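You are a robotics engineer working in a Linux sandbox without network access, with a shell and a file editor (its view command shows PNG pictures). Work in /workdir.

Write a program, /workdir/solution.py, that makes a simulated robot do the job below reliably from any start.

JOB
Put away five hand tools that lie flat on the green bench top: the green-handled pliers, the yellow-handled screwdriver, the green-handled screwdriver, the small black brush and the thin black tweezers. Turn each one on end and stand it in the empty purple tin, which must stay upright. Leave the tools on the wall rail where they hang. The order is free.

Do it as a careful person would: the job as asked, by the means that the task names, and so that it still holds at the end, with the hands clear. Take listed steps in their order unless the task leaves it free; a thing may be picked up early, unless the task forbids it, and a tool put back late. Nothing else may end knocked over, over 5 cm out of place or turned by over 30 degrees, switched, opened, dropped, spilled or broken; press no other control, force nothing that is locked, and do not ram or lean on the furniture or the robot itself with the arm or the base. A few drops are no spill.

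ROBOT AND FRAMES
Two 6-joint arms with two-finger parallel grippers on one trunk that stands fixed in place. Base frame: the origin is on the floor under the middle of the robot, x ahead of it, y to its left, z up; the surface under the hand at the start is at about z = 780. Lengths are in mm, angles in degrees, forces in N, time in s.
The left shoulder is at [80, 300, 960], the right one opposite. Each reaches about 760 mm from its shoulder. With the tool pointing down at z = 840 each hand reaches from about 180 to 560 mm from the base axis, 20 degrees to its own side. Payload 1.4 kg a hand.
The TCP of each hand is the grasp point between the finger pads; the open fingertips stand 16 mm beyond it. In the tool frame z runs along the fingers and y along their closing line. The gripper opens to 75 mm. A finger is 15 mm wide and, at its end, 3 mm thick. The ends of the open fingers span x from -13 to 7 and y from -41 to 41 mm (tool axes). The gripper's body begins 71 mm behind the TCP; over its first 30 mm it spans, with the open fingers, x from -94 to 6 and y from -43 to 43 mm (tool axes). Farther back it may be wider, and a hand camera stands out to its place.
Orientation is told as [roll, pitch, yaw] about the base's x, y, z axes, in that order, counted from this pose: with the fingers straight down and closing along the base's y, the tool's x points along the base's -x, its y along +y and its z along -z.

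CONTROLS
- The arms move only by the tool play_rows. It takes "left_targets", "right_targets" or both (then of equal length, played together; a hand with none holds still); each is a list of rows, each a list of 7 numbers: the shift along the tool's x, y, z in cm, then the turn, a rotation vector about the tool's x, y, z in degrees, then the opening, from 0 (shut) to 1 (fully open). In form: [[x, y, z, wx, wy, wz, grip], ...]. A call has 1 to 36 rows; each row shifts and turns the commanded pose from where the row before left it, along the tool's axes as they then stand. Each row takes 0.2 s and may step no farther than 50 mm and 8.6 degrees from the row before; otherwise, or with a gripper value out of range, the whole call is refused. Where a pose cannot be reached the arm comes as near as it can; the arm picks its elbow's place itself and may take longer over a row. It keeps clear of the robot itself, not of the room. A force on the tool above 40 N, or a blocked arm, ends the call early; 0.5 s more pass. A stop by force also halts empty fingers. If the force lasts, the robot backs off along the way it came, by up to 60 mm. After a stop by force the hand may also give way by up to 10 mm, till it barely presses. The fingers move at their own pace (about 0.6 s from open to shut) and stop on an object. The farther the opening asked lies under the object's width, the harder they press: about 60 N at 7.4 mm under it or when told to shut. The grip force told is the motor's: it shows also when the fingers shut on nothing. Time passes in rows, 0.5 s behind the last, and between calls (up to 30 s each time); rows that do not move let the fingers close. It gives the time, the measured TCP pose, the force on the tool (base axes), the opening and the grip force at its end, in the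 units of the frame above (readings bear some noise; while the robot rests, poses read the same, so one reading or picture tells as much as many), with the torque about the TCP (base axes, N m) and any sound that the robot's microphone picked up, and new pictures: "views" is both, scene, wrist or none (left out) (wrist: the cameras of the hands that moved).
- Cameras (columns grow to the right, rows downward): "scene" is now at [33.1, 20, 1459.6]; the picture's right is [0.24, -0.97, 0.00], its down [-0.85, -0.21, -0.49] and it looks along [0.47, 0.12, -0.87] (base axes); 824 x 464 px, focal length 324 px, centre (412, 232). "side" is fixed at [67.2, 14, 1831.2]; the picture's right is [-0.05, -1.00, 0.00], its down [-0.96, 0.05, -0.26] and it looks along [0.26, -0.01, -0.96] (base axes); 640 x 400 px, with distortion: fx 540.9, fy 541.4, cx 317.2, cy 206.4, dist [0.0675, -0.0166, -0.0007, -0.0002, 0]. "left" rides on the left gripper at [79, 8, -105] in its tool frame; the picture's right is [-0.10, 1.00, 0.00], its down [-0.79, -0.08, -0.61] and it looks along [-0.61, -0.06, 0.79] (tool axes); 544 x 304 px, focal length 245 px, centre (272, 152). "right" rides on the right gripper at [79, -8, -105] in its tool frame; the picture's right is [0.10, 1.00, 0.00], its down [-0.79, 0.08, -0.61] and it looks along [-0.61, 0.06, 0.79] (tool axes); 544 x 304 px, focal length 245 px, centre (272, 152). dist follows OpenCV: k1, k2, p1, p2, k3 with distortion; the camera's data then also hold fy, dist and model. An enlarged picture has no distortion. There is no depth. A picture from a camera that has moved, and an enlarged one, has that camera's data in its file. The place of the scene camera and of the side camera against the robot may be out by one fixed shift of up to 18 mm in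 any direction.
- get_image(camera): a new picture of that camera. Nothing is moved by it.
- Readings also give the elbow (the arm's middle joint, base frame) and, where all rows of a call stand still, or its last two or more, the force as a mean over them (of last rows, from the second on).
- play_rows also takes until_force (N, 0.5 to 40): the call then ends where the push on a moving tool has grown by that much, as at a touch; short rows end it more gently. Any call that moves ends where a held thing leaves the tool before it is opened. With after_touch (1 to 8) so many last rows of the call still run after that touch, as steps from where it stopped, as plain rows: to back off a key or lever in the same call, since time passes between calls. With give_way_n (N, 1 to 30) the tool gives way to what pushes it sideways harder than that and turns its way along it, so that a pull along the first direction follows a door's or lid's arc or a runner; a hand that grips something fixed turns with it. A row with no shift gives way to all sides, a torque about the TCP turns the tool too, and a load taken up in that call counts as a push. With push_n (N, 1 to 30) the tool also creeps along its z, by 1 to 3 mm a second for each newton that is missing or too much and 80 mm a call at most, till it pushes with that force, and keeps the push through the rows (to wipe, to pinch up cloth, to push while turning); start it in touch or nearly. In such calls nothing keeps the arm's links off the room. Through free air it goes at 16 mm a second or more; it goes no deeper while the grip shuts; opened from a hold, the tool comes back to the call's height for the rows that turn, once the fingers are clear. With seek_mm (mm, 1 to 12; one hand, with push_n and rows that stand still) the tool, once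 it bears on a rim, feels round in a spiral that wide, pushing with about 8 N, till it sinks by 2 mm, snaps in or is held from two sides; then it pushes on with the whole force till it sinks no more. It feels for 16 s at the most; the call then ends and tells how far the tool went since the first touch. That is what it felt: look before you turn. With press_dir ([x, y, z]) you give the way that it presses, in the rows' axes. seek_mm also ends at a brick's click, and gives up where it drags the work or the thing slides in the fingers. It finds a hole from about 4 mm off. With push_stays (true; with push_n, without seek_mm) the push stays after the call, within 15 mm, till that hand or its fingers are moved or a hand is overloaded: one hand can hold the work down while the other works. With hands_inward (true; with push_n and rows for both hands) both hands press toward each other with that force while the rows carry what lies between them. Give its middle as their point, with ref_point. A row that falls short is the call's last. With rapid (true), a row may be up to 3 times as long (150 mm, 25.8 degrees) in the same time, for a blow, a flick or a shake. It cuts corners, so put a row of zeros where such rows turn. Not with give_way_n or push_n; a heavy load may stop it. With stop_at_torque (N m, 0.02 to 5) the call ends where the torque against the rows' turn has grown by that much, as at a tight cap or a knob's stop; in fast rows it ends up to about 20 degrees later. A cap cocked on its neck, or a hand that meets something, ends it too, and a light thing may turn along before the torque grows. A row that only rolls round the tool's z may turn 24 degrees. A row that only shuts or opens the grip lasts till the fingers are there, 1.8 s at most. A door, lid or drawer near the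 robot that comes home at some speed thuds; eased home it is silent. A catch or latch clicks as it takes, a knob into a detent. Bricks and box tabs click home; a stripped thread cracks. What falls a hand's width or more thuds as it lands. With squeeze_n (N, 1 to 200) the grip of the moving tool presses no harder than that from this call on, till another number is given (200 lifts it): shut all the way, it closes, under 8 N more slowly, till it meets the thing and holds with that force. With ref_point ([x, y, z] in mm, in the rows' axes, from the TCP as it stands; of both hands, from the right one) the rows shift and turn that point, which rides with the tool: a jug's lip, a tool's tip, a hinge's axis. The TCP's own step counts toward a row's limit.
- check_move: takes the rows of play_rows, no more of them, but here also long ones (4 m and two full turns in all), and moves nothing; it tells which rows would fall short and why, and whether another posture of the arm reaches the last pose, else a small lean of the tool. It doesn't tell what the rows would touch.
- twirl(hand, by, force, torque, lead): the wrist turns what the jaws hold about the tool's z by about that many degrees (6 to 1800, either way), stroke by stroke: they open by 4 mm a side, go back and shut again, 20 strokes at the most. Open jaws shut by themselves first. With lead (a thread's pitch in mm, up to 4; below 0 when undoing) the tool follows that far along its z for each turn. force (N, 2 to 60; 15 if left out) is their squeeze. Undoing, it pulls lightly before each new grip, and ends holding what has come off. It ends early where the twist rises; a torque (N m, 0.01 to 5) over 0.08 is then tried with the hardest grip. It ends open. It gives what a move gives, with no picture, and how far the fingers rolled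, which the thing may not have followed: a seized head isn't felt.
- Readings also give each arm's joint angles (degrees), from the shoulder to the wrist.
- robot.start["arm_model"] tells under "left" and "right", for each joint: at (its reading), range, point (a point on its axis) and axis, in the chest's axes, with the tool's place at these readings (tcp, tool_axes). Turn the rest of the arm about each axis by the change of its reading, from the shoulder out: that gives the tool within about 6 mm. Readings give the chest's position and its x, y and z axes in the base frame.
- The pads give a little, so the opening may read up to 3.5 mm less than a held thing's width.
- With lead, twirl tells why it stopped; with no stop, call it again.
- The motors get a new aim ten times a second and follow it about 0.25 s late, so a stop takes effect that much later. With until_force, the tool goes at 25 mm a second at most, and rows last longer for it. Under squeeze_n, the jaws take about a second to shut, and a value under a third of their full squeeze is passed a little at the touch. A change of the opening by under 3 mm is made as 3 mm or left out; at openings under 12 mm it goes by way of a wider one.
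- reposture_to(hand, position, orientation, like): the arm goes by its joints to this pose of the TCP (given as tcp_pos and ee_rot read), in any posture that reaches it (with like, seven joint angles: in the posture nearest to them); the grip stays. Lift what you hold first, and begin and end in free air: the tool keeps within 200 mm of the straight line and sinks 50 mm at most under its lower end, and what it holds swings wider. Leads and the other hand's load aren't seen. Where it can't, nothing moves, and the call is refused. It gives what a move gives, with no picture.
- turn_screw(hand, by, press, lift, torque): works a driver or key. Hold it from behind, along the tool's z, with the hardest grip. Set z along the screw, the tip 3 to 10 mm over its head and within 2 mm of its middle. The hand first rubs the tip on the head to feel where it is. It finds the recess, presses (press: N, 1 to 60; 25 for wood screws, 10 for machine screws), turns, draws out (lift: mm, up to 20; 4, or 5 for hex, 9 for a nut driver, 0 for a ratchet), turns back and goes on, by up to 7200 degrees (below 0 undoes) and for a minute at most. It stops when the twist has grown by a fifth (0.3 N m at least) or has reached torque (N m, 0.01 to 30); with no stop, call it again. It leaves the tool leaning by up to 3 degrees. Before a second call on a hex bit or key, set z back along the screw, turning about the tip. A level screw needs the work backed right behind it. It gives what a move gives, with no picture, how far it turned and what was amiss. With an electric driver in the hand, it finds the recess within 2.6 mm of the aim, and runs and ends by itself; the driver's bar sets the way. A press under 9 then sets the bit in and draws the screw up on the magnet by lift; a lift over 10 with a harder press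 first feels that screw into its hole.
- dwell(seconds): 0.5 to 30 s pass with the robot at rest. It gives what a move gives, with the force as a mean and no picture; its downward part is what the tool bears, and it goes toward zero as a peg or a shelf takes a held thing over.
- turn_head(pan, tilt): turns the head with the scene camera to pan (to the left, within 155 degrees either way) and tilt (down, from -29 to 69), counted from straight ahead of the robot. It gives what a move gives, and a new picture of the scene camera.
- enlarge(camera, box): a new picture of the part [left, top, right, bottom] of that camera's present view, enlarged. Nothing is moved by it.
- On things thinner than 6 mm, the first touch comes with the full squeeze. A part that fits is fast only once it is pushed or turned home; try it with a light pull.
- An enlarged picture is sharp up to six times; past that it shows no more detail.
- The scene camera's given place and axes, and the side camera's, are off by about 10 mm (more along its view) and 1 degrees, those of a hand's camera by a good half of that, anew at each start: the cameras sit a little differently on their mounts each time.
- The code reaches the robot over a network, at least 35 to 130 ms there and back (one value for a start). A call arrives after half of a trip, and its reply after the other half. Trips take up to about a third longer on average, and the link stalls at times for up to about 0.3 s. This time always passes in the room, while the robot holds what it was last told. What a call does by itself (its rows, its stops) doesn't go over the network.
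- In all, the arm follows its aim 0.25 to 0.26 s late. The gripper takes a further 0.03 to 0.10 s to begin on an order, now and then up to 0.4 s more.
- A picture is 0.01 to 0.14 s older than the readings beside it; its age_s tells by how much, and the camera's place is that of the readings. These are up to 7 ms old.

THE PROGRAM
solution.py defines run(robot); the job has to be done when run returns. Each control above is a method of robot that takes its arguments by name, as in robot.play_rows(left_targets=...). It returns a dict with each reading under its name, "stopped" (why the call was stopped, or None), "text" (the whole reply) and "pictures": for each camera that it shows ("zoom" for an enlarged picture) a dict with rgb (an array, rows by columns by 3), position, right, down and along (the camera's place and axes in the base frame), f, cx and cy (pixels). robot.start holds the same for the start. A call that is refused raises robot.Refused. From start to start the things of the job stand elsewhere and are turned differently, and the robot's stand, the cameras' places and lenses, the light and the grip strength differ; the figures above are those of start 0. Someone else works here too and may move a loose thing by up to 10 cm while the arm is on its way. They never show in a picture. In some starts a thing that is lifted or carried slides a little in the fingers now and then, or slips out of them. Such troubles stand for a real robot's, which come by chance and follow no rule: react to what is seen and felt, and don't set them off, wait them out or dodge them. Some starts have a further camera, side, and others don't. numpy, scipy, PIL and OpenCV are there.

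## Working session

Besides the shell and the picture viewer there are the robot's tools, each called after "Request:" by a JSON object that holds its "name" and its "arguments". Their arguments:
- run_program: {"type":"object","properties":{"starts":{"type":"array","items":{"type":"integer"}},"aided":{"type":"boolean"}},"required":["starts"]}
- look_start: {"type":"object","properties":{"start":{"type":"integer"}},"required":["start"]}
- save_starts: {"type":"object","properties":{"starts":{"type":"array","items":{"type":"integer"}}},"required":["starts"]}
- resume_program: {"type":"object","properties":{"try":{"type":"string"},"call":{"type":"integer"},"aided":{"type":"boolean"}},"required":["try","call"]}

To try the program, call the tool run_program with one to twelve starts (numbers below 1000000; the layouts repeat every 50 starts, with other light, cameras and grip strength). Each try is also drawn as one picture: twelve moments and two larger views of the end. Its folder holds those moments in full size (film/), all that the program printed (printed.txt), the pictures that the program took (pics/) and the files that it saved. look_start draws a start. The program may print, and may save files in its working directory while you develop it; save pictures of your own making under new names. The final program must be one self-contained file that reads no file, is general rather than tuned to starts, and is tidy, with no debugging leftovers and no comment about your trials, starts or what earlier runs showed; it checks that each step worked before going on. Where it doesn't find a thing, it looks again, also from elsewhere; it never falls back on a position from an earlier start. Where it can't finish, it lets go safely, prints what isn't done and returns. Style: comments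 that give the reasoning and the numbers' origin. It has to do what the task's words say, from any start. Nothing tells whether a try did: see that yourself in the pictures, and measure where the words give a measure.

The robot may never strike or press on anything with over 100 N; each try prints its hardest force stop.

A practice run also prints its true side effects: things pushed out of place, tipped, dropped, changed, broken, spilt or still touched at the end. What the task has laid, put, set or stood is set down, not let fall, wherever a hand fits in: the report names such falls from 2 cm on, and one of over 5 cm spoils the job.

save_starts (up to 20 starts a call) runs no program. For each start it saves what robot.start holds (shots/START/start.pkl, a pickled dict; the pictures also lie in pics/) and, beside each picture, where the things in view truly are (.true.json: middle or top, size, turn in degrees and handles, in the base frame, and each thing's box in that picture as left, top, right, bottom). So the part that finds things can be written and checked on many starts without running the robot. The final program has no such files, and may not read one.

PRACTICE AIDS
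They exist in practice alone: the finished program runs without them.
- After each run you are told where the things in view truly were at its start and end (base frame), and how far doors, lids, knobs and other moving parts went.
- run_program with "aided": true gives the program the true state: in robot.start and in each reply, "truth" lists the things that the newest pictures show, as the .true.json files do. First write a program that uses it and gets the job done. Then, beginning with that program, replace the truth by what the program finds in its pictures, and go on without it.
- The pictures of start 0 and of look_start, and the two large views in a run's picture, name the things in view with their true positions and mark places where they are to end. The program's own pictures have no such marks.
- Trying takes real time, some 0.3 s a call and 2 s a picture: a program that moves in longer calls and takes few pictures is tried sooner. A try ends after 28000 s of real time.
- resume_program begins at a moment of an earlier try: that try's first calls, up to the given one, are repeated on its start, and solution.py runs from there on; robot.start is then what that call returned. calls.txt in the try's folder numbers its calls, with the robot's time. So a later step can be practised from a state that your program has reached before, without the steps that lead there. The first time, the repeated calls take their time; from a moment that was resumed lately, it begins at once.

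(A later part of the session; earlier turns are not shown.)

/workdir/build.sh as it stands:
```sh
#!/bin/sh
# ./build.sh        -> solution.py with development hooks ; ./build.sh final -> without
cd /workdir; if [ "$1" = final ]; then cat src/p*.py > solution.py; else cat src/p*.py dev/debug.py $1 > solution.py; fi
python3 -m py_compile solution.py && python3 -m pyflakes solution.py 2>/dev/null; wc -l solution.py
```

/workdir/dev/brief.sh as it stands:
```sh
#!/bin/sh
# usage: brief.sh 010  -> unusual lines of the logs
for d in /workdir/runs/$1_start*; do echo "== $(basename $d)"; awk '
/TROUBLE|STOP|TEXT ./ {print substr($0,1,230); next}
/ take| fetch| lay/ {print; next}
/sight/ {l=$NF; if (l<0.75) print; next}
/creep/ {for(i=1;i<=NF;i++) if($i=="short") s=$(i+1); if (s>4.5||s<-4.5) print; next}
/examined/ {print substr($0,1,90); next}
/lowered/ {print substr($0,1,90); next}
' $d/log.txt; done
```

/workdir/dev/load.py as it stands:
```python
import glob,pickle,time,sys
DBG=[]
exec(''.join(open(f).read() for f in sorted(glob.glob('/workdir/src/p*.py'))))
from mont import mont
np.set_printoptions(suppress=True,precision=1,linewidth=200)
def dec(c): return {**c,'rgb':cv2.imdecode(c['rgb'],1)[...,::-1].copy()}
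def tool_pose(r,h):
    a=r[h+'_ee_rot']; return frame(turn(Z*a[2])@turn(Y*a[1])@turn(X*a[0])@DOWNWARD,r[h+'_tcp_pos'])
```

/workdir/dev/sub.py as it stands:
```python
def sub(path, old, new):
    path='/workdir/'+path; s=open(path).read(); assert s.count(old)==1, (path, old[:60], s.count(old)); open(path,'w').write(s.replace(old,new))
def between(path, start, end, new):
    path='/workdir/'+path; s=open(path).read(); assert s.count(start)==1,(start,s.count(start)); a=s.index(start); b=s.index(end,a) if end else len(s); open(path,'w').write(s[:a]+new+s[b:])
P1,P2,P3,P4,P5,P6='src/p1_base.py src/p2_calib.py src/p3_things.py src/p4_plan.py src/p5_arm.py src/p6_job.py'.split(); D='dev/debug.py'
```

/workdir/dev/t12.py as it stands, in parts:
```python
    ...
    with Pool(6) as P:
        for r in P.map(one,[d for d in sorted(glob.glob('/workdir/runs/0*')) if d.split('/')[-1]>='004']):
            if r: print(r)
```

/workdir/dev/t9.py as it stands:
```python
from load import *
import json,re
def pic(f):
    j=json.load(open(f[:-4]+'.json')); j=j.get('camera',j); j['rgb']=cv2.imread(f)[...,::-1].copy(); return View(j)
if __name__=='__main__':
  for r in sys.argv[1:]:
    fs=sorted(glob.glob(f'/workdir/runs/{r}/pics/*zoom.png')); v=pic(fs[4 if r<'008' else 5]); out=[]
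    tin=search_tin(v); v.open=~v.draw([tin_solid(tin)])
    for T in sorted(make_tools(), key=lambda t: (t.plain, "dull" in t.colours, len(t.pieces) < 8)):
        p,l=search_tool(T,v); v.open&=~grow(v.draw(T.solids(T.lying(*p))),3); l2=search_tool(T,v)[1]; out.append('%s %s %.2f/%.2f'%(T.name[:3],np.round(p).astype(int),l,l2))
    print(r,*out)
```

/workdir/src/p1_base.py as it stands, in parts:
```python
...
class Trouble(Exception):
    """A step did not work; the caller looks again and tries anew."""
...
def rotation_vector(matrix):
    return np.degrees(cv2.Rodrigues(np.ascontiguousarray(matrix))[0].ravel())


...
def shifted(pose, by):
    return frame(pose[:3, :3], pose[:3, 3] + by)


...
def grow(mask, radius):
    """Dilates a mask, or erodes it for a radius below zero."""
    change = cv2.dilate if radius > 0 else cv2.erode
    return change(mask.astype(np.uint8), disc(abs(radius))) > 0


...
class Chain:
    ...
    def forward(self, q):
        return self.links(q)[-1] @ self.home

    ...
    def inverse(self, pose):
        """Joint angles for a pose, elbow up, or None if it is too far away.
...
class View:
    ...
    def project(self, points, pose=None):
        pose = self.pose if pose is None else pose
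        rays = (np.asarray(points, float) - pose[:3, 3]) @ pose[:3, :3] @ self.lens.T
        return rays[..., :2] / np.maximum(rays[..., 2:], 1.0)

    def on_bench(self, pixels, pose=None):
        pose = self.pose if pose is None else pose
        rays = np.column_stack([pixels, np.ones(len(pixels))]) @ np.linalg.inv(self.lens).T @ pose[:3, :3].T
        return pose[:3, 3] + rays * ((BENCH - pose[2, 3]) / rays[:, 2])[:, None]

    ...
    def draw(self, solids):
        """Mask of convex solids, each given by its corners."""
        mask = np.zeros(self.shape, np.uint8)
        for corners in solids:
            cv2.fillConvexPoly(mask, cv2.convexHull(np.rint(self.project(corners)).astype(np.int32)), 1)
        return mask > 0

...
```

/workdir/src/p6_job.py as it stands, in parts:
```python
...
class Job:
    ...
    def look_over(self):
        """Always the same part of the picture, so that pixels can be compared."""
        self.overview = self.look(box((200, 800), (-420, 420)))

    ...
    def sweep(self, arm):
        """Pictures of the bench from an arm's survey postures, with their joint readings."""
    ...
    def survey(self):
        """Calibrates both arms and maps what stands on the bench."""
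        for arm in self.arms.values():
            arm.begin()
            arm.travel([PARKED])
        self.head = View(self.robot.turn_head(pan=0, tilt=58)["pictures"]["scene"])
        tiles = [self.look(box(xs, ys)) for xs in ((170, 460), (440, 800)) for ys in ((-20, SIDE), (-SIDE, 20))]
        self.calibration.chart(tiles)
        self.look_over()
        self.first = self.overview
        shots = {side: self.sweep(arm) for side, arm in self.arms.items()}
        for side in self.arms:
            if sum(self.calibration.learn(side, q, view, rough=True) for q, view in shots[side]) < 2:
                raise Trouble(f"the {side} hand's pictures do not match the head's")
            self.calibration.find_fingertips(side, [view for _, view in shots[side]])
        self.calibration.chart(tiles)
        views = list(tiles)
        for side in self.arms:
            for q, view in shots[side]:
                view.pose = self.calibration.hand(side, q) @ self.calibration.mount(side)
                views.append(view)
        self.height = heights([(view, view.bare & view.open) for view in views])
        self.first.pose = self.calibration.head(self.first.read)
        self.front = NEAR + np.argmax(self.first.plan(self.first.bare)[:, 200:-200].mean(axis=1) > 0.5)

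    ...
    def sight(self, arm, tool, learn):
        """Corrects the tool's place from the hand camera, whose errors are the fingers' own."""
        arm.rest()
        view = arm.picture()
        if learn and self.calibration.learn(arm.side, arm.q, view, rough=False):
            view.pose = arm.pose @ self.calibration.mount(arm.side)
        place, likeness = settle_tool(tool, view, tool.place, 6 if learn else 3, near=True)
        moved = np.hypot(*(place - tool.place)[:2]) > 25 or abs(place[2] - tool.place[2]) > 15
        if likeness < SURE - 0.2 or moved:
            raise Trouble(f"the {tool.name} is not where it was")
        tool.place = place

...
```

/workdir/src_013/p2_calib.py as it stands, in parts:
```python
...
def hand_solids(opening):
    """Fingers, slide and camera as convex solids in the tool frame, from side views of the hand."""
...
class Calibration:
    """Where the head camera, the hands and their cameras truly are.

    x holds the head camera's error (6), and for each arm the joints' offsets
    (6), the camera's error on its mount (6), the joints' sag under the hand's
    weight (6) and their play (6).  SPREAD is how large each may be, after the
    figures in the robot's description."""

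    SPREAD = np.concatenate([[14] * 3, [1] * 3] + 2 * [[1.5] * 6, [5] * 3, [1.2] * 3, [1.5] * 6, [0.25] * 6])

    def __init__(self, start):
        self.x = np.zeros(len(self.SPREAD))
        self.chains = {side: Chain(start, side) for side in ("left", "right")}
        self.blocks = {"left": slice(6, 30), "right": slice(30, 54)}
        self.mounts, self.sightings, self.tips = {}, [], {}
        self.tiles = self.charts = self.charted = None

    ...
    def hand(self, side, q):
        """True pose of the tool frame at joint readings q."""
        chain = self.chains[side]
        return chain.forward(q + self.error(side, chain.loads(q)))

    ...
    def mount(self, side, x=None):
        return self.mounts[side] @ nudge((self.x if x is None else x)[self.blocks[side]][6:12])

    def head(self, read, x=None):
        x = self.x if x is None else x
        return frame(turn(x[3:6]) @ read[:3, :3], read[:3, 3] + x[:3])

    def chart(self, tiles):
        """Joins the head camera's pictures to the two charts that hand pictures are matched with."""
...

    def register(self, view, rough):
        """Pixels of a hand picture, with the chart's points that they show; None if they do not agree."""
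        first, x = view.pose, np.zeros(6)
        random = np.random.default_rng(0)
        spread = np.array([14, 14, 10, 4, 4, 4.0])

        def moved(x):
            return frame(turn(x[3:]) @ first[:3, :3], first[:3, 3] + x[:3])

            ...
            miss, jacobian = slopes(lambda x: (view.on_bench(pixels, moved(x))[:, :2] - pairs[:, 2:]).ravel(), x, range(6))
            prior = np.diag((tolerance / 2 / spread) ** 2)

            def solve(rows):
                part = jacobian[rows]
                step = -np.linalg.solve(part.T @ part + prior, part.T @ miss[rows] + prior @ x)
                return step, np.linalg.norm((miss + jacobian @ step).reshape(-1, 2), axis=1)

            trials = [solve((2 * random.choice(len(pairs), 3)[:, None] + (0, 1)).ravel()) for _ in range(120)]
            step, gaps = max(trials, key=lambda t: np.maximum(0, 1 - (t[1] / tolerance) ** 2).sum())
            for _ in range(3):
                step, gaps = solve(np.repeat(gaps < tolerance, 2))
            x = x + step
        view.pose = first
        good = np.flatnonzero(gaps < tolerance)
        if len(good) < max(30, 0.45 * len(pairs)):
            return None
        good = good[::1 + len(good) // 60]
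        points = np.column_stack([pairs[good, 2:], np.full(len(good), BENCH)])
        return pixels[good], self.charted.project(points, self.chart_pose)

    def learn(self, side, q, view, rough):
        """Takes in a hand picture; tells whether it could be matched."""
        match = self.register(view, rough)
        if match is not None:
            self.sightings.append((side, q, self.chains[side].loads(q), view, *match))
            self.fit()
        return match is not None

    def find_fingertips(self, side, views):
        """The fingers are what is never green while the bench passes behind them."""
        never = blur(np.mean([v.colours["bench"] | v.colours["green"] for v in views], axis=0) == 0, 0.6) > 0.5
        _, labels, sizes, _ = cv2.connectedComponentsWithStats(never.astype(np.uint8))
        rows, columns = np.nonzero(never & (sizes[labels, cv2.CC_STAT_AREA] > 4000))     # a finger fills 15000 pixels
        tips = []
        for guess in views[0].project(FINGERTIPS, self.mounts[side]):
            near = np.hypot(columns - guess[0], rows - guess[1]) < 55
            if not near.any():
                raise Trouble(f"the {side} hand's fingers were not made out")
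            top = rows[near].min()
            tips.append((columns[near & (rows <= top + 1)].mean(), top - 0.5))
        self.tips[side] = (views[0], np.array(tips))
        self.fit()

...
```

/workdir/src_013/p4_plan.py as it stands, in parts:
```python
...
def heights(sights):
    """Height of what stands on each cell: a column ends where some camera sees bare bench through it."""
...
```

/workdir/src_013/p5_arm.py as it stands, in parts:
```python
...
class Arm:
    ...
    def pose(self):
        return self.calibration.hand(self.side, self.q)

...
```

View /workdir/v/a.png

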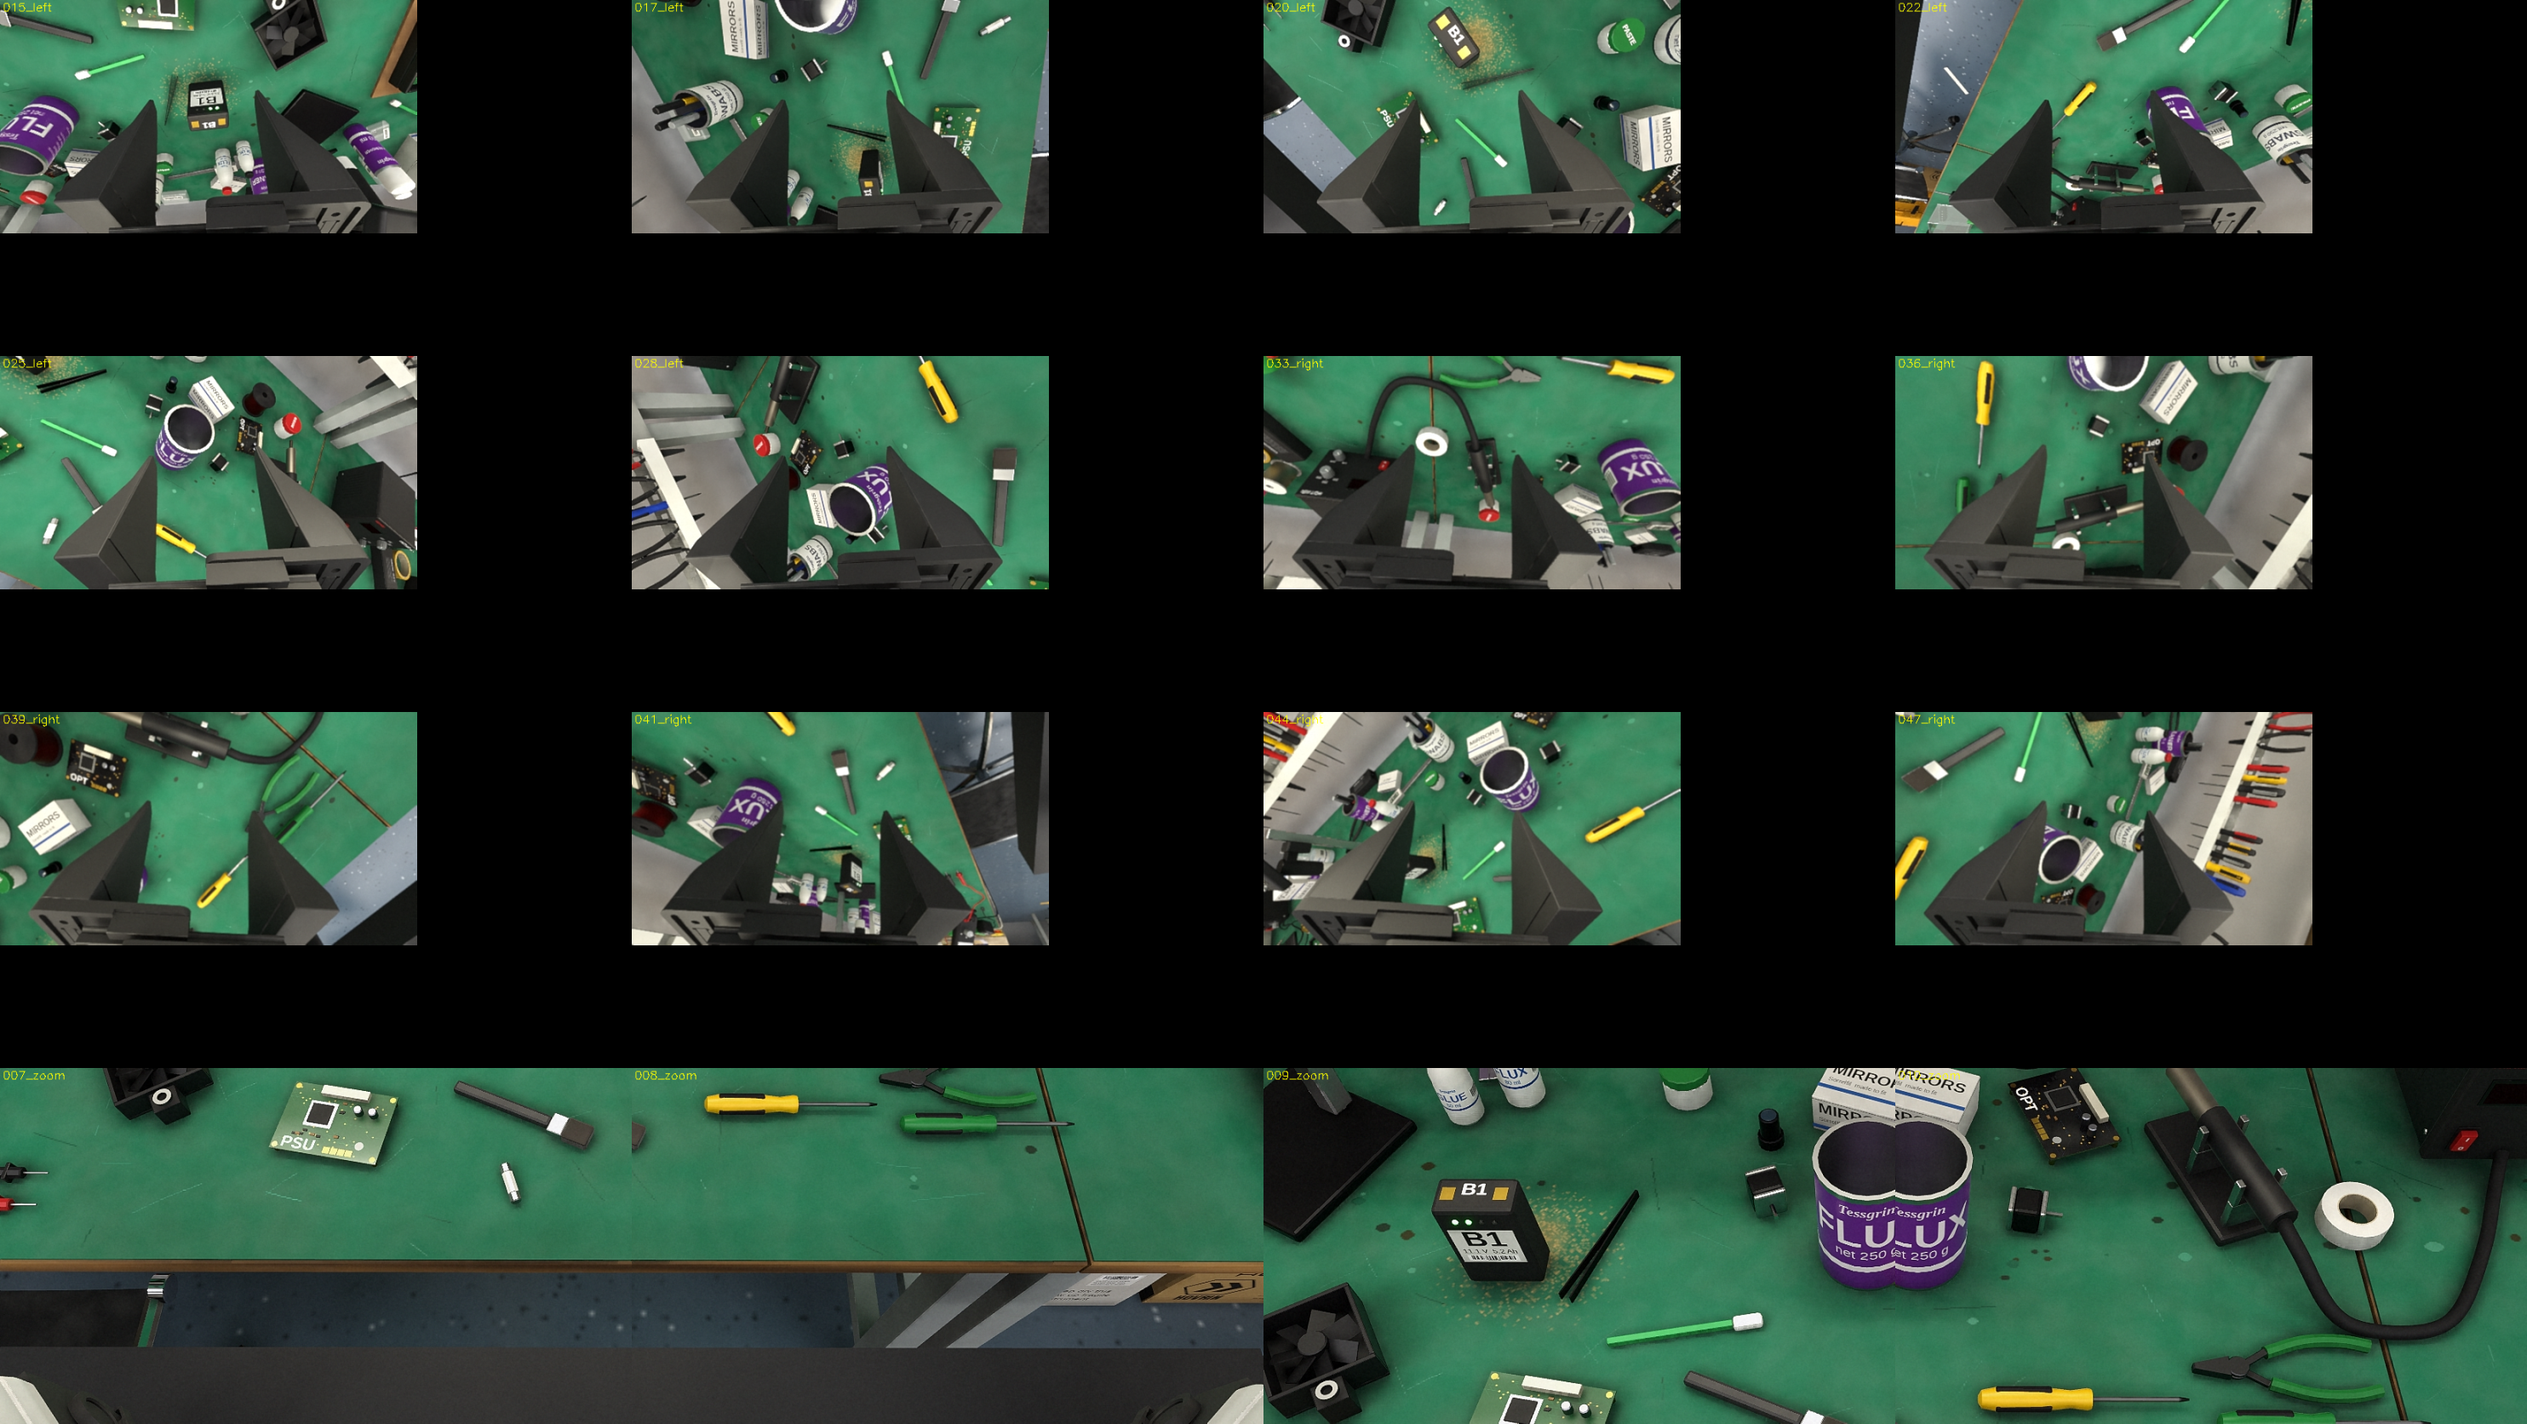

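```bash
cd /workdir/dev; cat > t13.py <<'E'
from t9 import *
class Fake: pass
def survey_data(d):
    n=int(d.split('start')[-1]); start=pickle.load(open(f'/workdir/shots/{n%50}/start.pkl','rb'))
    cal=Calibration(start); fs=sorted(glob.glob(d+'/pics/*.png'))
    tiles=[pic(f) for f in fs if f.endswith('zoom.png')][:4]
    shots={}
    for side in ('left','right'):
        ch=cal.chains[side]; v0=pic(d+f'/pics/000_{side}.png')
        cal.mounts[side]=np.linalg.inv(ch.forward(ch.zero))@v0.read
        shots[side]=[]
        for f in [f for f in fs if f.endswith(side+'.png')][1:7]:
            v=pic(f); q=ch.inverse(v.read@np.linalg.inv(cal.mounts[side]))
            v.pose=cal.mount(side); v.open=~grow(v.draw(hand_solids(75)[:-2]),22); v.pose=v.read
            shots[side].append((q,v))
    return cal,tiles,shots
if __name__=='__main__':
    cal,tiles,shots=survey_data('/workdir/runs/'+sys.argv[1])
    cal.chart(tiles)
    import load
    mp=match_patches
    for side in shots:
        for q,v in shots[side]: print(side,q,cal.learn(side,q,v,True))
        cal.find_fingertips(side,[v for _,v in shots[side]])
    for it in range(2):
      for side in shots:
        for q,v in shots[side]:
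            v.pose=cal.hand(side,q)@cal.mount(side); print(side,'again',v.pose[:3,3]-v.read[:3,3],rotation_vector(v.pose[:3,:3]@v.read[:3,:3].T),cal.learn(side,q,v,True))
    print(cal.x[:6]); print(cal.x[6:].reshape(-1,6))
E
timeout 300 python3 t13.py 014_start17
```

```text
left [-0.3 22.  78.  72.  90.2 -0.6] True
left [12.2 37.4 54.5 73.5 71.9 95. ] True
left [ 22.1  29.8  74.7  67.7 111.8 -99.6] True
left [45.3 26.3 72.4 70.6 90.1  0. ] False
left [ 59.9  30.3  76.6  46.5 139.9 -84.6] True
left [32.3 22.3 88.3 29.4 70.5 94.8] True
right [-0.6 21.8 77.7 72.3 90.7 -0. ] True
right [12.5 37.6 54.2 73.7 72.4 95.1] False
right [ 21.9  30.6  73.9  67.6 111.5 -99.8] True
right [45.1 25.7 74.9 70.1 90.3 -0.1] True
right [ 59.9  30.6  75.5  46.  139.7 -84.8] False
right [32.  21.5 87.8 29.6 70.1 94.5] False
left again [-5.7 10.7  3.8] [2.1 4.2 2.9] True
left again [  0.2  19.9 -13.2] [2.3 3.1 3.2] True
left again [-10.1  10.1  -1.4] [4.2 1.5 3. ] False
left again [ 3.4 12.4  4.4] [4.5 1.3 3.1] True
left again [-0.6 10.  -2.3] [ 3.5 -0.9  4.1] True
left again [  8.4  16.5 -15.9] [2.6 2.6 4.2] True
right again [10.7 15.1 -2.4] [-1.7 -3.9  6.1] False
right again [-10.   23.1   1.7] [-1.1 -4.6  5.8] True
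right again [-1.6 32.4  6.7] [-0.3 -2.8  5.9] True
right again [-2.8 19.5 -2. ] [ 1.6 -3.9  6.1] True
right again [-20.7  21.    3.5] [ 0.4 -2.1  4.5] False
right again [-15.4  19.1   0.7] [-0.2 -5.8  4. ] True
left again [-9.1  9.9  3.8] [2.3 4.2 3.2] True
left again [ -1.7  19.9 -13.8] [2.5 3.1 3.5] True
left again [-13.4  11.2  -2.1] [4.1 1.4 3.2] False
left again [ 1.1 13.8  4.1] [4.6 1.4 3.3] False
left again [-0.7 11.  -3. ] [ 3.5 -0.9  4. ] True
left again [  7.7  17.  -16.6] [2.6 2.6 4.1] True
right again [ 8.  16.5 -4.6] [-1.8 -4.5  6.2] True
right again [-13.8  24.9  -0.9] [-1.4 -5.6  5.6] True
right again [-4.4 33.7  7.7] [-0.2 -3.3  6.1] True
right again [-5.8 19.3 -2.8] [ 1.8 -4.3  6.2] True
right again [-23.   19.5   4.1] [ 0.7 -2.3  4.8] False
right again [-19.3  18.5   0.9] [-0.1 -5.7  4.3] True
[-18.3  -2.9 -10.3  -0.3   1.4   3.2]
[[-1.6 -3.4  2.5  2.1  2.8  1.6]
 [ 4.3  4.2  6.5  1.  -0.4 -0.1]
 [ 0.   4.2  1.2 -0.5  0.5 -0. ]
 [ 0.  -0.1  0.1  0.2  0.4 -0.1]
 [ 3.9 -2.1  0.3 -3.8  1.6 -2.2]
 [ 3.6  1.7  4.  -0.1  0.4 -0.3]
 [ 0.   1.8  2.4  2.5  0.5 -0. ]
 [ 0.  -0.1  0.  -0.   0.3 -0. ]]
```

```bash
cd /workdir/dev; cat > t14.py <<'E'
from t13 import *
import inspect
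src=open('/workdir/src/p2_calib.py').read()
a=src.index('    def register('); b=src.index('    def learn(')
code='class C2(Calibration):\n'+src[a:b].replace("            x = x + step\n","            x = x + step; print('   [%d/%d]'%((gaps<tolerance).sum(),len(pairs)),x,end='')\n")
exec(code)
cal,tiles,shots=survey_data('/workdir/runs/'+sys.argv[1]); cal.__class__=C2
cal.chart(tiles)
for it in range(2):
  for side in shots:
    for q,v in shots[side]:
        if it: v.pose=cal.hand(side,q)@cal.mount(side)
        print(side[0],cal.learn(side,q,v,True))
  cal.chart(tiles)
E
timeout 300 python3 t14.py 014_start17
```

```text
   [107/175] [37.  12.5 10.   2.3  0.9  0.2]   [77/159] [36.4  1.4  8.5  3.4  1.   1.1]   [72/139] [42.   4.7 12.9  3.   2.1  0.8]   [79/155] [37.4  6.2  8.3  2.8  1.1  0.6]l True
   [75/180] [36.2 11.3  1.6  1.5  0.1  0.2]   [82/159] [36.2  9.   0.1  1.9  0.1  0.1]   [60/140] [29.1 12.1  0.2  1.4 -0.8  0. ]   [61/118] [32.6  7.3 -2.7  2.2 -0.4  0.1]l True
   [97/192] [44.8  2.3 11.7  4.  -0.4  1.4]   [86/167] [41.1 -7.7  9.   5.5 -1.1  1.4]   [83/152] [58.1 13.1 14.1  1.9  1.8  1.4]   [96/155] [60.6 20.2 13.4  0.7  2.2  1.3]l True
   [114/191] [45.8 14.1  9.4  3.9  0.5  0.4]   [162/237] [44.3  9.8 10.4  4.6  0.2  0.4]   [145/243] [42.9  9.8 10.   4.6 -0.1  0.4]   [118/273] [40.5  6.6 12.5  5.2 -0.1  0.8]l False
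   [27/145] [24.6 -3.7  2.4  4.1 -4.3  0.6]   [144/221] [36.3 -3.7  2.6  4.  -2.8  0.4]   [102/187] [37.2 -3.3  3.8  4.  -2.6  0.4]   [121/203] [39.2 -4.7  4.2  4.1 -2.3  0.5]l True
   [124/203] [ 41.3  -4.7 -10.1   3.8   0.5   0.9]   [118/165] [ 42.   -7.2 -12.5   4.4   0.4   0.9]   [85/144] [ 39.8  -0.5 -14.    3.3   0.2   0.7]   [92/160] [ 40.   -0.7 -14.1   3.4   0.2   0.6]l True
   [15/157] [10.  -1.9  9.5  0.3 -1.2 -4.7]   [12/76] [30.   9.3  4.7 -1.5 -2.4 -1.1]   [24/54] [30.   3.8 17.3 -3.3 -4.2  1.9]   [64/120] [26.5  2.2 10.4 -3.  -5.3  2.2]r True
   [9/147] [ 20.4  -2.  -48.3   1.7  -0.5   4.5]   [12/56] [ 20.1 -28.6 -50.2   5.1  -2.3   2.7]r False
   [15/182] [ 1.6  1.6 10.5  0.5 -6.2  3.5]   [20/66] [  2.4 -11.5   9.9   1.5  -6.5   1.6]   [16/36] [ 36.  -11.1  13.    2.   -2.2   1.4]   [35/52] [39.4 -6.5 14.2  1.5 -2.1  1.8]r True
   [40/158] [27.5 13.9  3.1  1.  -4.6  1.9]   [100/194] [20.5  9.1 -7.6  1.8 -7.   2.9]   [76/165] [21.2  8.  -3.3  2.2 -6.5  2.8]   [96/182] [21.1  9.9 -4.3  1.9 -6.6  2.7]r True
   [71/200] [ 9.7  6.3  8.9  0.9 -4.6  1.9]   [112/218] [ 5.6  5.4  5.4  0.9 -5.1  1.9]   [80/199] [ 3.1  7.9  6.1  0.6 -5.3  1.8]   [72/184] [ 4.7  6.3  7.8  0.8 -5.   1.9]r False
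   [9/153] [ 51.2 -35.6 -38.6   0.9   1.9   3.3]   [9/40] [ 34.1  -5.4 -32.2  -5.2  -1.1   3.6]   [3/8] [ 33.8  -8.7 -14.5  -6.4  -0.3   5.4]r False
   [102/173] [-1.8  4.7  0.9 -0.5 -0.3 -0.1]   [93/173] [-4.3  1.8 -0.  -0.4 -0.6  0.3]   [107/152] [-5.3  1.4 -1.  -0.5 -0.8  0.2]   [111/168] [-4.9  1.4 -0.6 -0.4 -0.7  0.2]l True
   [91/177] [ 4.2 -0.5  1.2  0.3  0.5  0.2]   [70/173] [ 3.9  1.7  5.6 -0.3  0.7  0.1]   [73/167] [ 4.   1.3  4.9 -0.2  0.8  0.2]   [73/150] [ 3.5  1.9  5.2 -0.3  0.7  0.1]l True
   [91/204] [ 1.6 -2.   0.   0.7 -0.3  0.5]   [93/192] [ 1.2  3.2  0.6 -0.3 -0.1  0.3]   [101/152] [-0.3  1.5  0.9  0.  -0.3  0.2]   [110/180] [ 1.6  2.1  0.7 -0.1 -0.1  0.3]l True
   [145/227] [-0.4  2.5 -2.8 -0.1 -0.8  0. ]   [142/214] [ 0.6  2.5 -1.7 -0.1 -0.6 -0. ]   [156/221] [-0.7  0.4 -2.5  0.1 -0.9  0.1]   [171/266] [-1.1 -0.6 -2.4  0.2 -0.9  0.2]l True
   [158/228] [-1.1 -4.6 -4.   0.5 -0.6 -0.1]   [167/235] [-2.2 -5.1 -4.7  0.6 -0.7 -0.1]   [95/186] [ 0.8 -4.8 -0.7  0.5  0.  -0.1]   [108/206] [-0.8 -4.7 -1.4  0.5 -0.2 -0.1]l True
   [105/185] [ 1.3 -3.  -3.2  0.2 -0.1 -0.5]   [100/174] [-1.9 -7.1  0.2  1.  -0.3 -0.4]   [84/140] [-2.9 -2.9 -1.   0.4 -0.5 -0.7]   [90/167] [-2.4  0.5 -1.7 -0.1 -0.5 -0.9]l True
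   [95/181] [-2.8 -5.9 -2.3  0.3 -0.8  0.3]   [100/165] [-2.8 -2.1 -1.1 -0.1 -0.7  0.1]   [82/154] [-2.7 -1.7 -0.6 -0.  -0.6 -0. ]   [106/154] [-4.3 -2.  -1.8  0.  -0.9 -0.1]r True
   [70/173] [-3.4 -8.9  3.   0.8 -0.9 -0.4]   [68/157] [-1.7 -3.6 -0.8 -0.1 -0.6 -0.3]   [67/127] [-2.7 -2.6 -1.3 -0.3 -0.7 -0.3]   [84/129] [-1.6 -2.3 -1.3 -0.3 -0.6 -0.3]r True
   [98/216] [ 2.6 -7.5  0.3  0.5  0.  -0.6]   [78/184] [-5.2 -3.7  1.   0.  -1.  -0.4]   [66/128] [-3.2 -5.2  0.9  0.4 -0.6 -0.3]   [73/132] [-4.1 -5.2  0.7  0.4 -0.7 -0.3]r True
   [117/186] [-0.8  0.4 -1.8 -0.5 -0.2 -0.2]   [110/189] [-1.5 -2.4 -3.8 -0.  -0.5  0. ]   [94/173] [-3.7  1.1 -1.6 -0.3 -0.6 -0.3]   [108/187] [-3.3 -0.9 -2.1  0.  -0.6 -0.2]r True
   [151/232] [-8.   3.2 -3.9 -0.4 -0.9 -0.5]   [136/238] [-10.5   1.1  -3.7  -0.2  -1.1  -0.4]   [88/196] [-12.6   0.7  -3.1  -0.1  -1.3  -0.4]   [109/184] [-9.   2.8 -2.2 -0.4 -0.8 -0.4]r True
   [138/196] [ 1.8 -8.2 -4.   1.2  0.3  0.1]   [133/205] [ 0.9 -7.7 -6.6  1.2  0.   0.2]   [77/179] [-3.5 -1.7 -0.7 -0.1 -0.2  0.1]   [86/181] [-3.1  1.9 -0.3 -0.4 -0.2  0. ]r True
```

```bash
cd /workdir/dev; python3 - <<'E'
from sub import *
sub(P2, '''    def find_fingertips(self, side, views):''', '''    def learn_all(self, tiles, shots):
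        """Takes in the survey: the head's pictures, and for each side its joint readings with their pictures.

        Each match helps to place the other pictures, so those that failed get another go.
        The last goes start from all round, in case the errors exceed the search range."""
        for side in shots:
            self.find_fingertips(side, [view for _, view in shots[side]])
        self.chart(tiles)
        waiting = {view: (side, q) for side in shots for q, view in shots[side]}
        for go, offset in enumerate((0 * X, 0 * X, 45 * X, -45 * X, 45 * Y, -45 * Y)):
            for view, (side, q) in list(waiting.items()):
                view.pose = shifted(self.camera(side, q), offset)
                if self.learn(side, q, view, rough=True):
                    del waiting[view]
                    self.chart(tiles)
            matches = min(sum(view not in waiting for _, view in shots[side]) for side in shots)
            if go > 0 and matches >= 4:
                break
        if matches < 2:
            raise Trouble("the hands' pictures do not match the head's")

    def find_fingertips(self, side, views):''')
sub(P2, '''    def head(self, read, x=None):''', '''    def camera(self, side, q):
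        return self.hand(side, q) @ self.mount(side)

    def head(self, read, x=None):''')
sub(P2, "max(30, 0.45 * len(pairs))", "max(30, 0.4 * len(pairs))")
sub(P2, '''            trials = [solve((2 * random.choice(len(pairs), 3)[:, None] + (0, 1)).ravel()) for _ in range(120)]''',
 '''            trials = [solve((2 * random.choice(len(pairs), count)[:, None] + (0, 1)).ravel()) for count in (2, 3) * 100]''')
sub(P2, "self.tiles = self.charts = self.charted = None", "self.charts = self.charted = self.chart_pose = None")
between(P6, '''        self.calibration.chart(tiles)
        self.look_over()''', '''        self.height = heights(''', '''        self.look_over()
        self.first = self.overview
        shots = {side: self.sweep(arm) for side, arm in self.arms.items()}
        self.calibration.learn_all(tiles, shots)
        views = list(tiles)
        for side in shots:
            for q, view in shots[side]:
                view.pose = self.calibration.camera(side, q)
                views.append(view)
''')
sub(P6, "view.pose = arm.pose @ self.calibration.mount(arm.side)", "view.pose = self.calibration.camera(arm.side, arm.q)")
E
cat > t15.py <<'E'
from t13 import *
from multiprocessing import Pool
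def one(d):
    t=time.process_time()
    try:
        cal,tiles,shots=survey_data(d); log=[]
        L=cal.learn
        def learn(side,q,view,rough):
            r=L(side,q,view,rough); log.append(side[0].upper() if r else side[0]); return r
        cal.learn=learn
        cal.learn_all(tiles,shots)
    except Exception as e: return d[-12:]+' '+repr(e)
    res=[np.sqrt(np.mean((v.project(cal.charted.on_bench(cp,cal.head(cal.charted.read)),cal.camera(s,q))-p)**2)) for s,q,l,v,p,cp in cal.sightings]
    return '%s %s %s res %s %.0fs'%(d[-12:],''.join(log),cal.x[:6],np.array(res),time.process_time()-t)
if __name__=='__main__':
    cv2.setNumThreads(1)
    with Pool(2) as P:
        for r in P.imap(one,[d for d in sorted(glob.glob('/workdir/runs/0*')) if d.split('/')[-1]>='010' and d.split('/')[-1][:3] not in('011','012')]): print(r,flush=True)
E
time timeout 550 python3 t15.py
```

```text
/010_start10 LLLLLLRRRRRR [ 4.3 11.2 -5.8  0.4  0.5  2.5] res [0.9 0.9 0.7 0.8 0.5 0.9 0.7 0.8 0.6 0.8 0.4 0.9] 10s
s/010_start3 LLLLLLRRrRRRr [  2.3 -12.1  -8.7  -0.5   0.1   2.8] res [0.7 0.8 0.6 0.6 0.3 0.8 0.5 0.8 0.6 0.4 0.7] 9s
s/010_start4 LLLLLLRRRRrRr [-16.4  -3.8   1.1  -1.    0.    1.8] res [0.9 0.8 0.8 0.7 0.4 0.7 1.  0.9 0.4 0.9 0.9] 10s
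s/010_start5 LLLLLLRRRRRR [  1.    0.1 -12.7   0.1   0.2   1. ] res [0.8 0.6 0.7 0.7 0.5 0.7 0.8 0.8 0.6 0.8 0.5 0.9] 10s
s/010_start6 LLLLLLRRRRRR [ -2.6  13.8 -10.3   0.2  -0.3  -1.2] res [0.7 0.9 0.5 0.8 0.5 0.9 0.7 0.9 0.4 0.9 0.6 0.7] 9s
s/010_start9 LLLLLLRRrRRRR [-17.3  -1.5   2.1  -0.7   0.2  -1.9] res [0.7 1.  0.6 0.7 0.5 0.9 0.8 1.1 0.7 0.4 0.9 0.6] 9s
/013_start11 LLLLLLRRRRRR [  3.4   6.1 -14.2  -0.2  -0.2  -2.9] res [0.6 0.7 0.6 0.6 0.4 0.7 0.9 0.9 0.8 1.1 0.4 0.8] 9s
/013_start12 LLLLLLRRRRRR [-15.8   8.9  -9.5   0.5   0.3   0.5] res [0.8 0.8 0.6 0.6 0.4 0.8 0.9 1.  0.7 1.  0.4 0.9] 9s
/013_start13 LLLLLLRRrRRRR [-4.6  0.9 -9.4 -0.3 -0.5 -0.4] res [0.8 0.9 0.6 0.8 0.5 0.8 0.6 0.9 0.8 0.6 0.8 0.6] 9s
s/013_start3 LLLLLLRRrRRRR [  4.3 -12.1  -7.2  -0.6   0.3   2.8] res [0.8 0.8 0.6 0.8 0.4 0.8 0.7 0.8 0.6 0.4 0.6 0.8] 9s
s/013_start6 LLLLLLRRRRRR [ -3.2  14.1 -11.    0.2  -0.4  -1.2] res [0.7 1.  0.6 0.8 0.6 0.9 0.8 0.9 0.4 1.  0.5 0.9] 9s
s/013_start9 LLLLLLRRrRRRr [-17.   -1.6   3.   -0.7   0.2  -1.9] res [0.8 1.  0.7 0.7 0.4 1.  0.6 1.1 0.8 0.4 0.9] 9s
/014_start14 LLLLLLRRRRRR [-1.3  0.8 -8.7  0.  -0.5  2.4] res [0.7 0.8 0.7 0.7 0.6 0.9 0.6 0.9 0.5 0.8 0.4 0.8] 9s
/014_start15 LLLLLLRRrRRRr [10.  -2.3 -7.5 -0.3 -0.2  1.7] res [0.5 0.7 0.5 0.6 0.5 0.9 0.6 0.8 0.5 0.5 0.7] 9s
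/014_start16 LLLLLLRRrRRRr [-9.   5.1 -5.3  1.1  1.  -1.4] res [0.5 0.9 0.6 0.6 0.5 1.  0.7 1.  0.9 0.5 0.9] 9s
/014_start17 LLLLLLRRRRRR [-13.7  -2.1  -7.6  -0.4   1.8   3.3] res [0.8 1.2 0.7 0.6 0.6 1.  0.5 0.7 0.8 0.8 0.6 0.7] 9s
/014_start18 LLLLLLRRrRRRR [-13.9  -2.7  -3.5   0.6   0.1   0.7] res [0.8 1.  0.8 0.8 0.4 0.8 0.6 1.  0.6 0.5 0.8 0.6] 10s
s/014_start6 LLLLLLRRRRRR [-2.3 13.7 -9.7  0.2 -0.3 -1.3] res [0.7 0.9 0.6 0.9 0.6 0.9 0.8 1.  0.5 1.  0.5 0.9] 9s
real	1m24.551s
user	2m45.657s
sys	0m1.180s
```

```bash
cd /workdir/dev; python3 - <<'E'
from sub import *
sub(P2, "[[14] * 3, [1] * 3] + 2", "[[14] * 3, [1, 1, 2]] + 2")
E
cd ..; ./build.sh; sh dev/brief.sh 014 | grep -v "take\|fetch\| lay" | cut -c1-130
```

```text
1575 solution.py
== 014_start14
  116 c57   examined: foot moved [ 2.6 -0.4 -0. ] turn [ 0.1  0.4 -0. ] foot [490.8 -60.2 
  130 c69   lowered: left 0.2 az 58 [-6  0] foot [-4.2 -4.5 13.5] [-0.2, -0.8, 1.4]
  218 c119   examined: foot moved [0.5 2.4 0.6] turn [-0.1 -1.4  0. ] foot [488.2 225.7 83
  234 c132   lowered: left -2.8 az -41 [-18   0] foot [-14.5  14.5   6.2] [-1.0, -0.6, 2.0
  264 c152    creep5 x3 z 795 short 6.8 [-1.2 -2.3] [2.2, -2.5, 0.4] w 36.8
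  274 c158   examined: foot moved [ 3.1  0.7 -5. ] turn [ 0.1  0.3 -0.4] foot [498.4 222.5
  294 c174    creep0 x3 z 913 short 4.9 [ 3.  -2.6] [3.0, -1.3, -2.0] w 11.0
  294 c174   lowered: left 4.9 az -41 [-20   0] foot [-9.1  9.8 11. ] [3.0, -1.3, -2.0]
  330 c197   examined: foot moved [ 0.7 -0.9 -0. ] turn [0.  0.  0.7] foot [448.  -63.  83
  345 c210   lowered: left -1.4 az 58 [-22   8] foot [-19.4 -14.4   3.7] [-1.1, 0.6, 1.6]
  384 c234   examined: foot moved [-1.2  0.9  3.9] turn [0. 0. 0.] foot [444.3 -57.4 839.3
  400 c247   lowered: left 3.2 az 58 [-22  -8] foot [ -3.  -23.    8.1] [-1.7, -0.7, 1.2]
== 014_start15
  121 c57   examined: foot moved [ 9.3 -9.9 -4.2] turn [-0.  -0.5  5.4] foot [493.7 -87.8 
  143 c71   lowered: left 0.2 az 53 [-6  0] foot [-2.8 -5.7  7.3] [-0.1, 0.6, 1.2]
  190 c99    creep0 x3 z 798 short 4.7 [ 0.4 -0.9] [-1.9, 1.6, -0.1] w 1.0
  215 c113   sight [ 364.  -134.1   90. ] moved [ -0.3 -13.    2.5] like 0.74
  233 c123   examined: foot moved [  0.5   0.7 -13.2] turn [-0.  2. -0.] foot [463.4 -75.9
  251 c136   lowered: left 2.3 az 52 [-18   0] foot [ -9.7 -13.4   7.2] [0.7, 0.6, 2.3]
  294 c161   examined: foot moved [ 3.  -3.  -2.3] turn [ 0.3  1.3 -0.8] foot [493.2 112.6
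  311 c173   lowered: left 1.4 az -52 [-20   0] foot [-11.3  15.5   6.4] [0.2, -0.5, 2.3]
  351 c198   examined: foot moved [1.5 0.7 1.5] turn [ 0.  -0.1  0.5] foot [377.4 -80.8 91
  367 c211   lowered: left 1.9 az 52 [-22   8] foot [-19.2 -11.5   6.7] [-0.1, 0.3, 2.3]
  412 c235   examined: foot moved [-1.   0.2 -3.1] turn [ 0.  -0.3 -0.1] foot [452.4 -79.6
  432 c248    creep0 x3 z 925 short 5.6 [1.5 6.4] [-3.1, -2.4, -0.9] w 15.6
  432 c248   lowered: left 5.6 az 52 [-22  -8] foot [ -3.5 -13.   15.8] [-3.1, -2.4, -0.9]
== 014_start16
  122 c58   examined: foot moved [ 9.5 -1.3  1.6] turn [-0.6  0.   3.3] foot [ 489.4 -124.
  140 c72   lowered: left 4.5 az 56 [-6  0] foot [-1.9 -1.5 11.8] [3.1, 2.2, -1.3]
  186 c97    creep0 x1 z 817 short -14.3 [-4.3 -4. ] [-2.8, -5.3, 0.3] w 1.2
  231 c123   examined: foot moved [ 2.7 -0.5 -1.5] turn [0.  1.  0.1] foot [487.7 165.2 83
  249 c137   lowered: left -0.8 az -49 [-18   0] foot [-12.4  13.4   7.4] [-0.4, -0.3, 1.5
  291 c161   examined: foot moved [-0.2  3.6  1.1] turn [ 0.  -2.   0.3] foot [481.  168.7
  309 c174   lowered: left 4.1 az -49 [-20   0] foot [-8.2 13.3 10.8] [3.6, -1.1, -2.7]
  350 c199   examined: foot moved [-0.3  0.8  1.6] turn [-0.   0.6 -0. ] foot [405.8 -42.1
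  369 c212   lowered: left -0.5 az 56 [-22   8] foot [-19.6 -13.    4.6] [-0.3, 0.6, 1.3]
  413 c237   examined: foot moved [-2.2  1.6 -0.4] turn [-0.1 -0.3  0.3] foot [440.7 -82.6
  431 c250   lowered: left -0.4 az 56 [-22  -8] foot [ -8.5 -22.9   4.7] [-2.0, -0.6, 2.4]
== 014_start17
   79 c38   TROUBLE in survey the right hand's pictures do not match the head's
== 014_start18
  118 c56   examined: foot moved [3.2 1.1 1.2] turn [0.  0.3 0.5] foot [ 444.3 -121.   829
  136 c67   lowered: left 0.4 az 51 [-6  0] foot [-4.1 -4.5  9. ] [0.3, -0.5, 2.1]
  219 c116   examined: foot moved [-2.8  2.2  0.5] turn [-0.5  0.9  2.6] foot [408.3  50. 
  236 c127   lowered: left -0.6 az -58 [-18   0] foot [-10.6  14.2  13. ] [0.5, -0.6, 2.4]
  319 c174   examined: foot moved [ 4.3 -1.2 -7.1] turn [ 0.5  2.  -1.4] foot [454.8  80.6
  331 c183    creep0 x1 z 1016 short -9.8 [-3.3  1.4] [6.8, -4.0, 2.3] w 10.8
  339 c189   lowered: left -2.9 az -58 [-20   0] foot [-11.1  19.6   2.3] [3.8, -2.3, -1.3
  376 c211   examined: foot moved [ 2.6  2.1 -0.6] turn [-0.   1.   0.2] foot [ 411.1 -120
  395 c223   lowered: left 0.1 az 51 [-22   8] foot [-20.  -13.3   5.1] [0.0, 0.0, 1.8]
  436 c246   examined: foot moved [ 6.7  7.3 -3.5] turn [-0.   3.8  1.4] foot [ 412.2 -113
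  458 c261    creep0 x3 z 927 short 9.2 [0.2 3. ] [-2.8, -0.1, -1.6] w 15.6
  458 c261   lowered: left 9.2 az 51 [-22  -8] foot [ -7.2 -17.2  13.9] [-2.8, -0.1, -1.6]
== 014_start6
  118 c58   examined: foot moved [ 4.1 -2.1  3.1] turn [-0.2  0.1  1. ] foot [ 439.8 -168.
  131 c69   lowered: left -0.5 az 54 [-6  0] foot [-3.4 -5.1 16.2] [0.7, 0.6, 1.2]
  219 c117   examined: foot moved [6.1 2.4 4.2] turn [-0.5  2.   1.3] foot [ 366.6 -122.3 
  232 c128   lowered: left -0.2 az 54 [-18   0] foot [ -9.4 -15.2  11.7] [-0.3, 0.3, 2.4]
  260 c142   sight [247.3  29.1 351.5] moved [ 0.1  0.6 -1.2] like 0.71
  314 c173   examined: foot moved [ 9.1 -3.8 -8.1] turn [ 1.   3.9 -3.2] foot [367.5  35.4
  332 c188   lowered: left 4.4 az -62 [-20   0] foot [-5.  13.8 10.5] [-1.4, 0.2, -3.2]
  368 c211   examined: foot moved [ 4.   2.  -0.2] turn [0.  1.9 0. ] foot [ 359.6 -122.9 
  385 c222   lowered: left -1.8 az 54 [-22   8] foot [-19.5 -13.2   3.2] [-0.1, 0.7, 0.6]
  425 c244   examined: foot moved [ 1.1 -0.  -1.2] turn [-0.1 -0.1  0.3] foot [ 356.9 -123
  444 c256   lowered: left -1.7 az 54 [-22  -8] foot [ -8.  -22.4   3.4] [-0.8, 1.5, 2.5]
```

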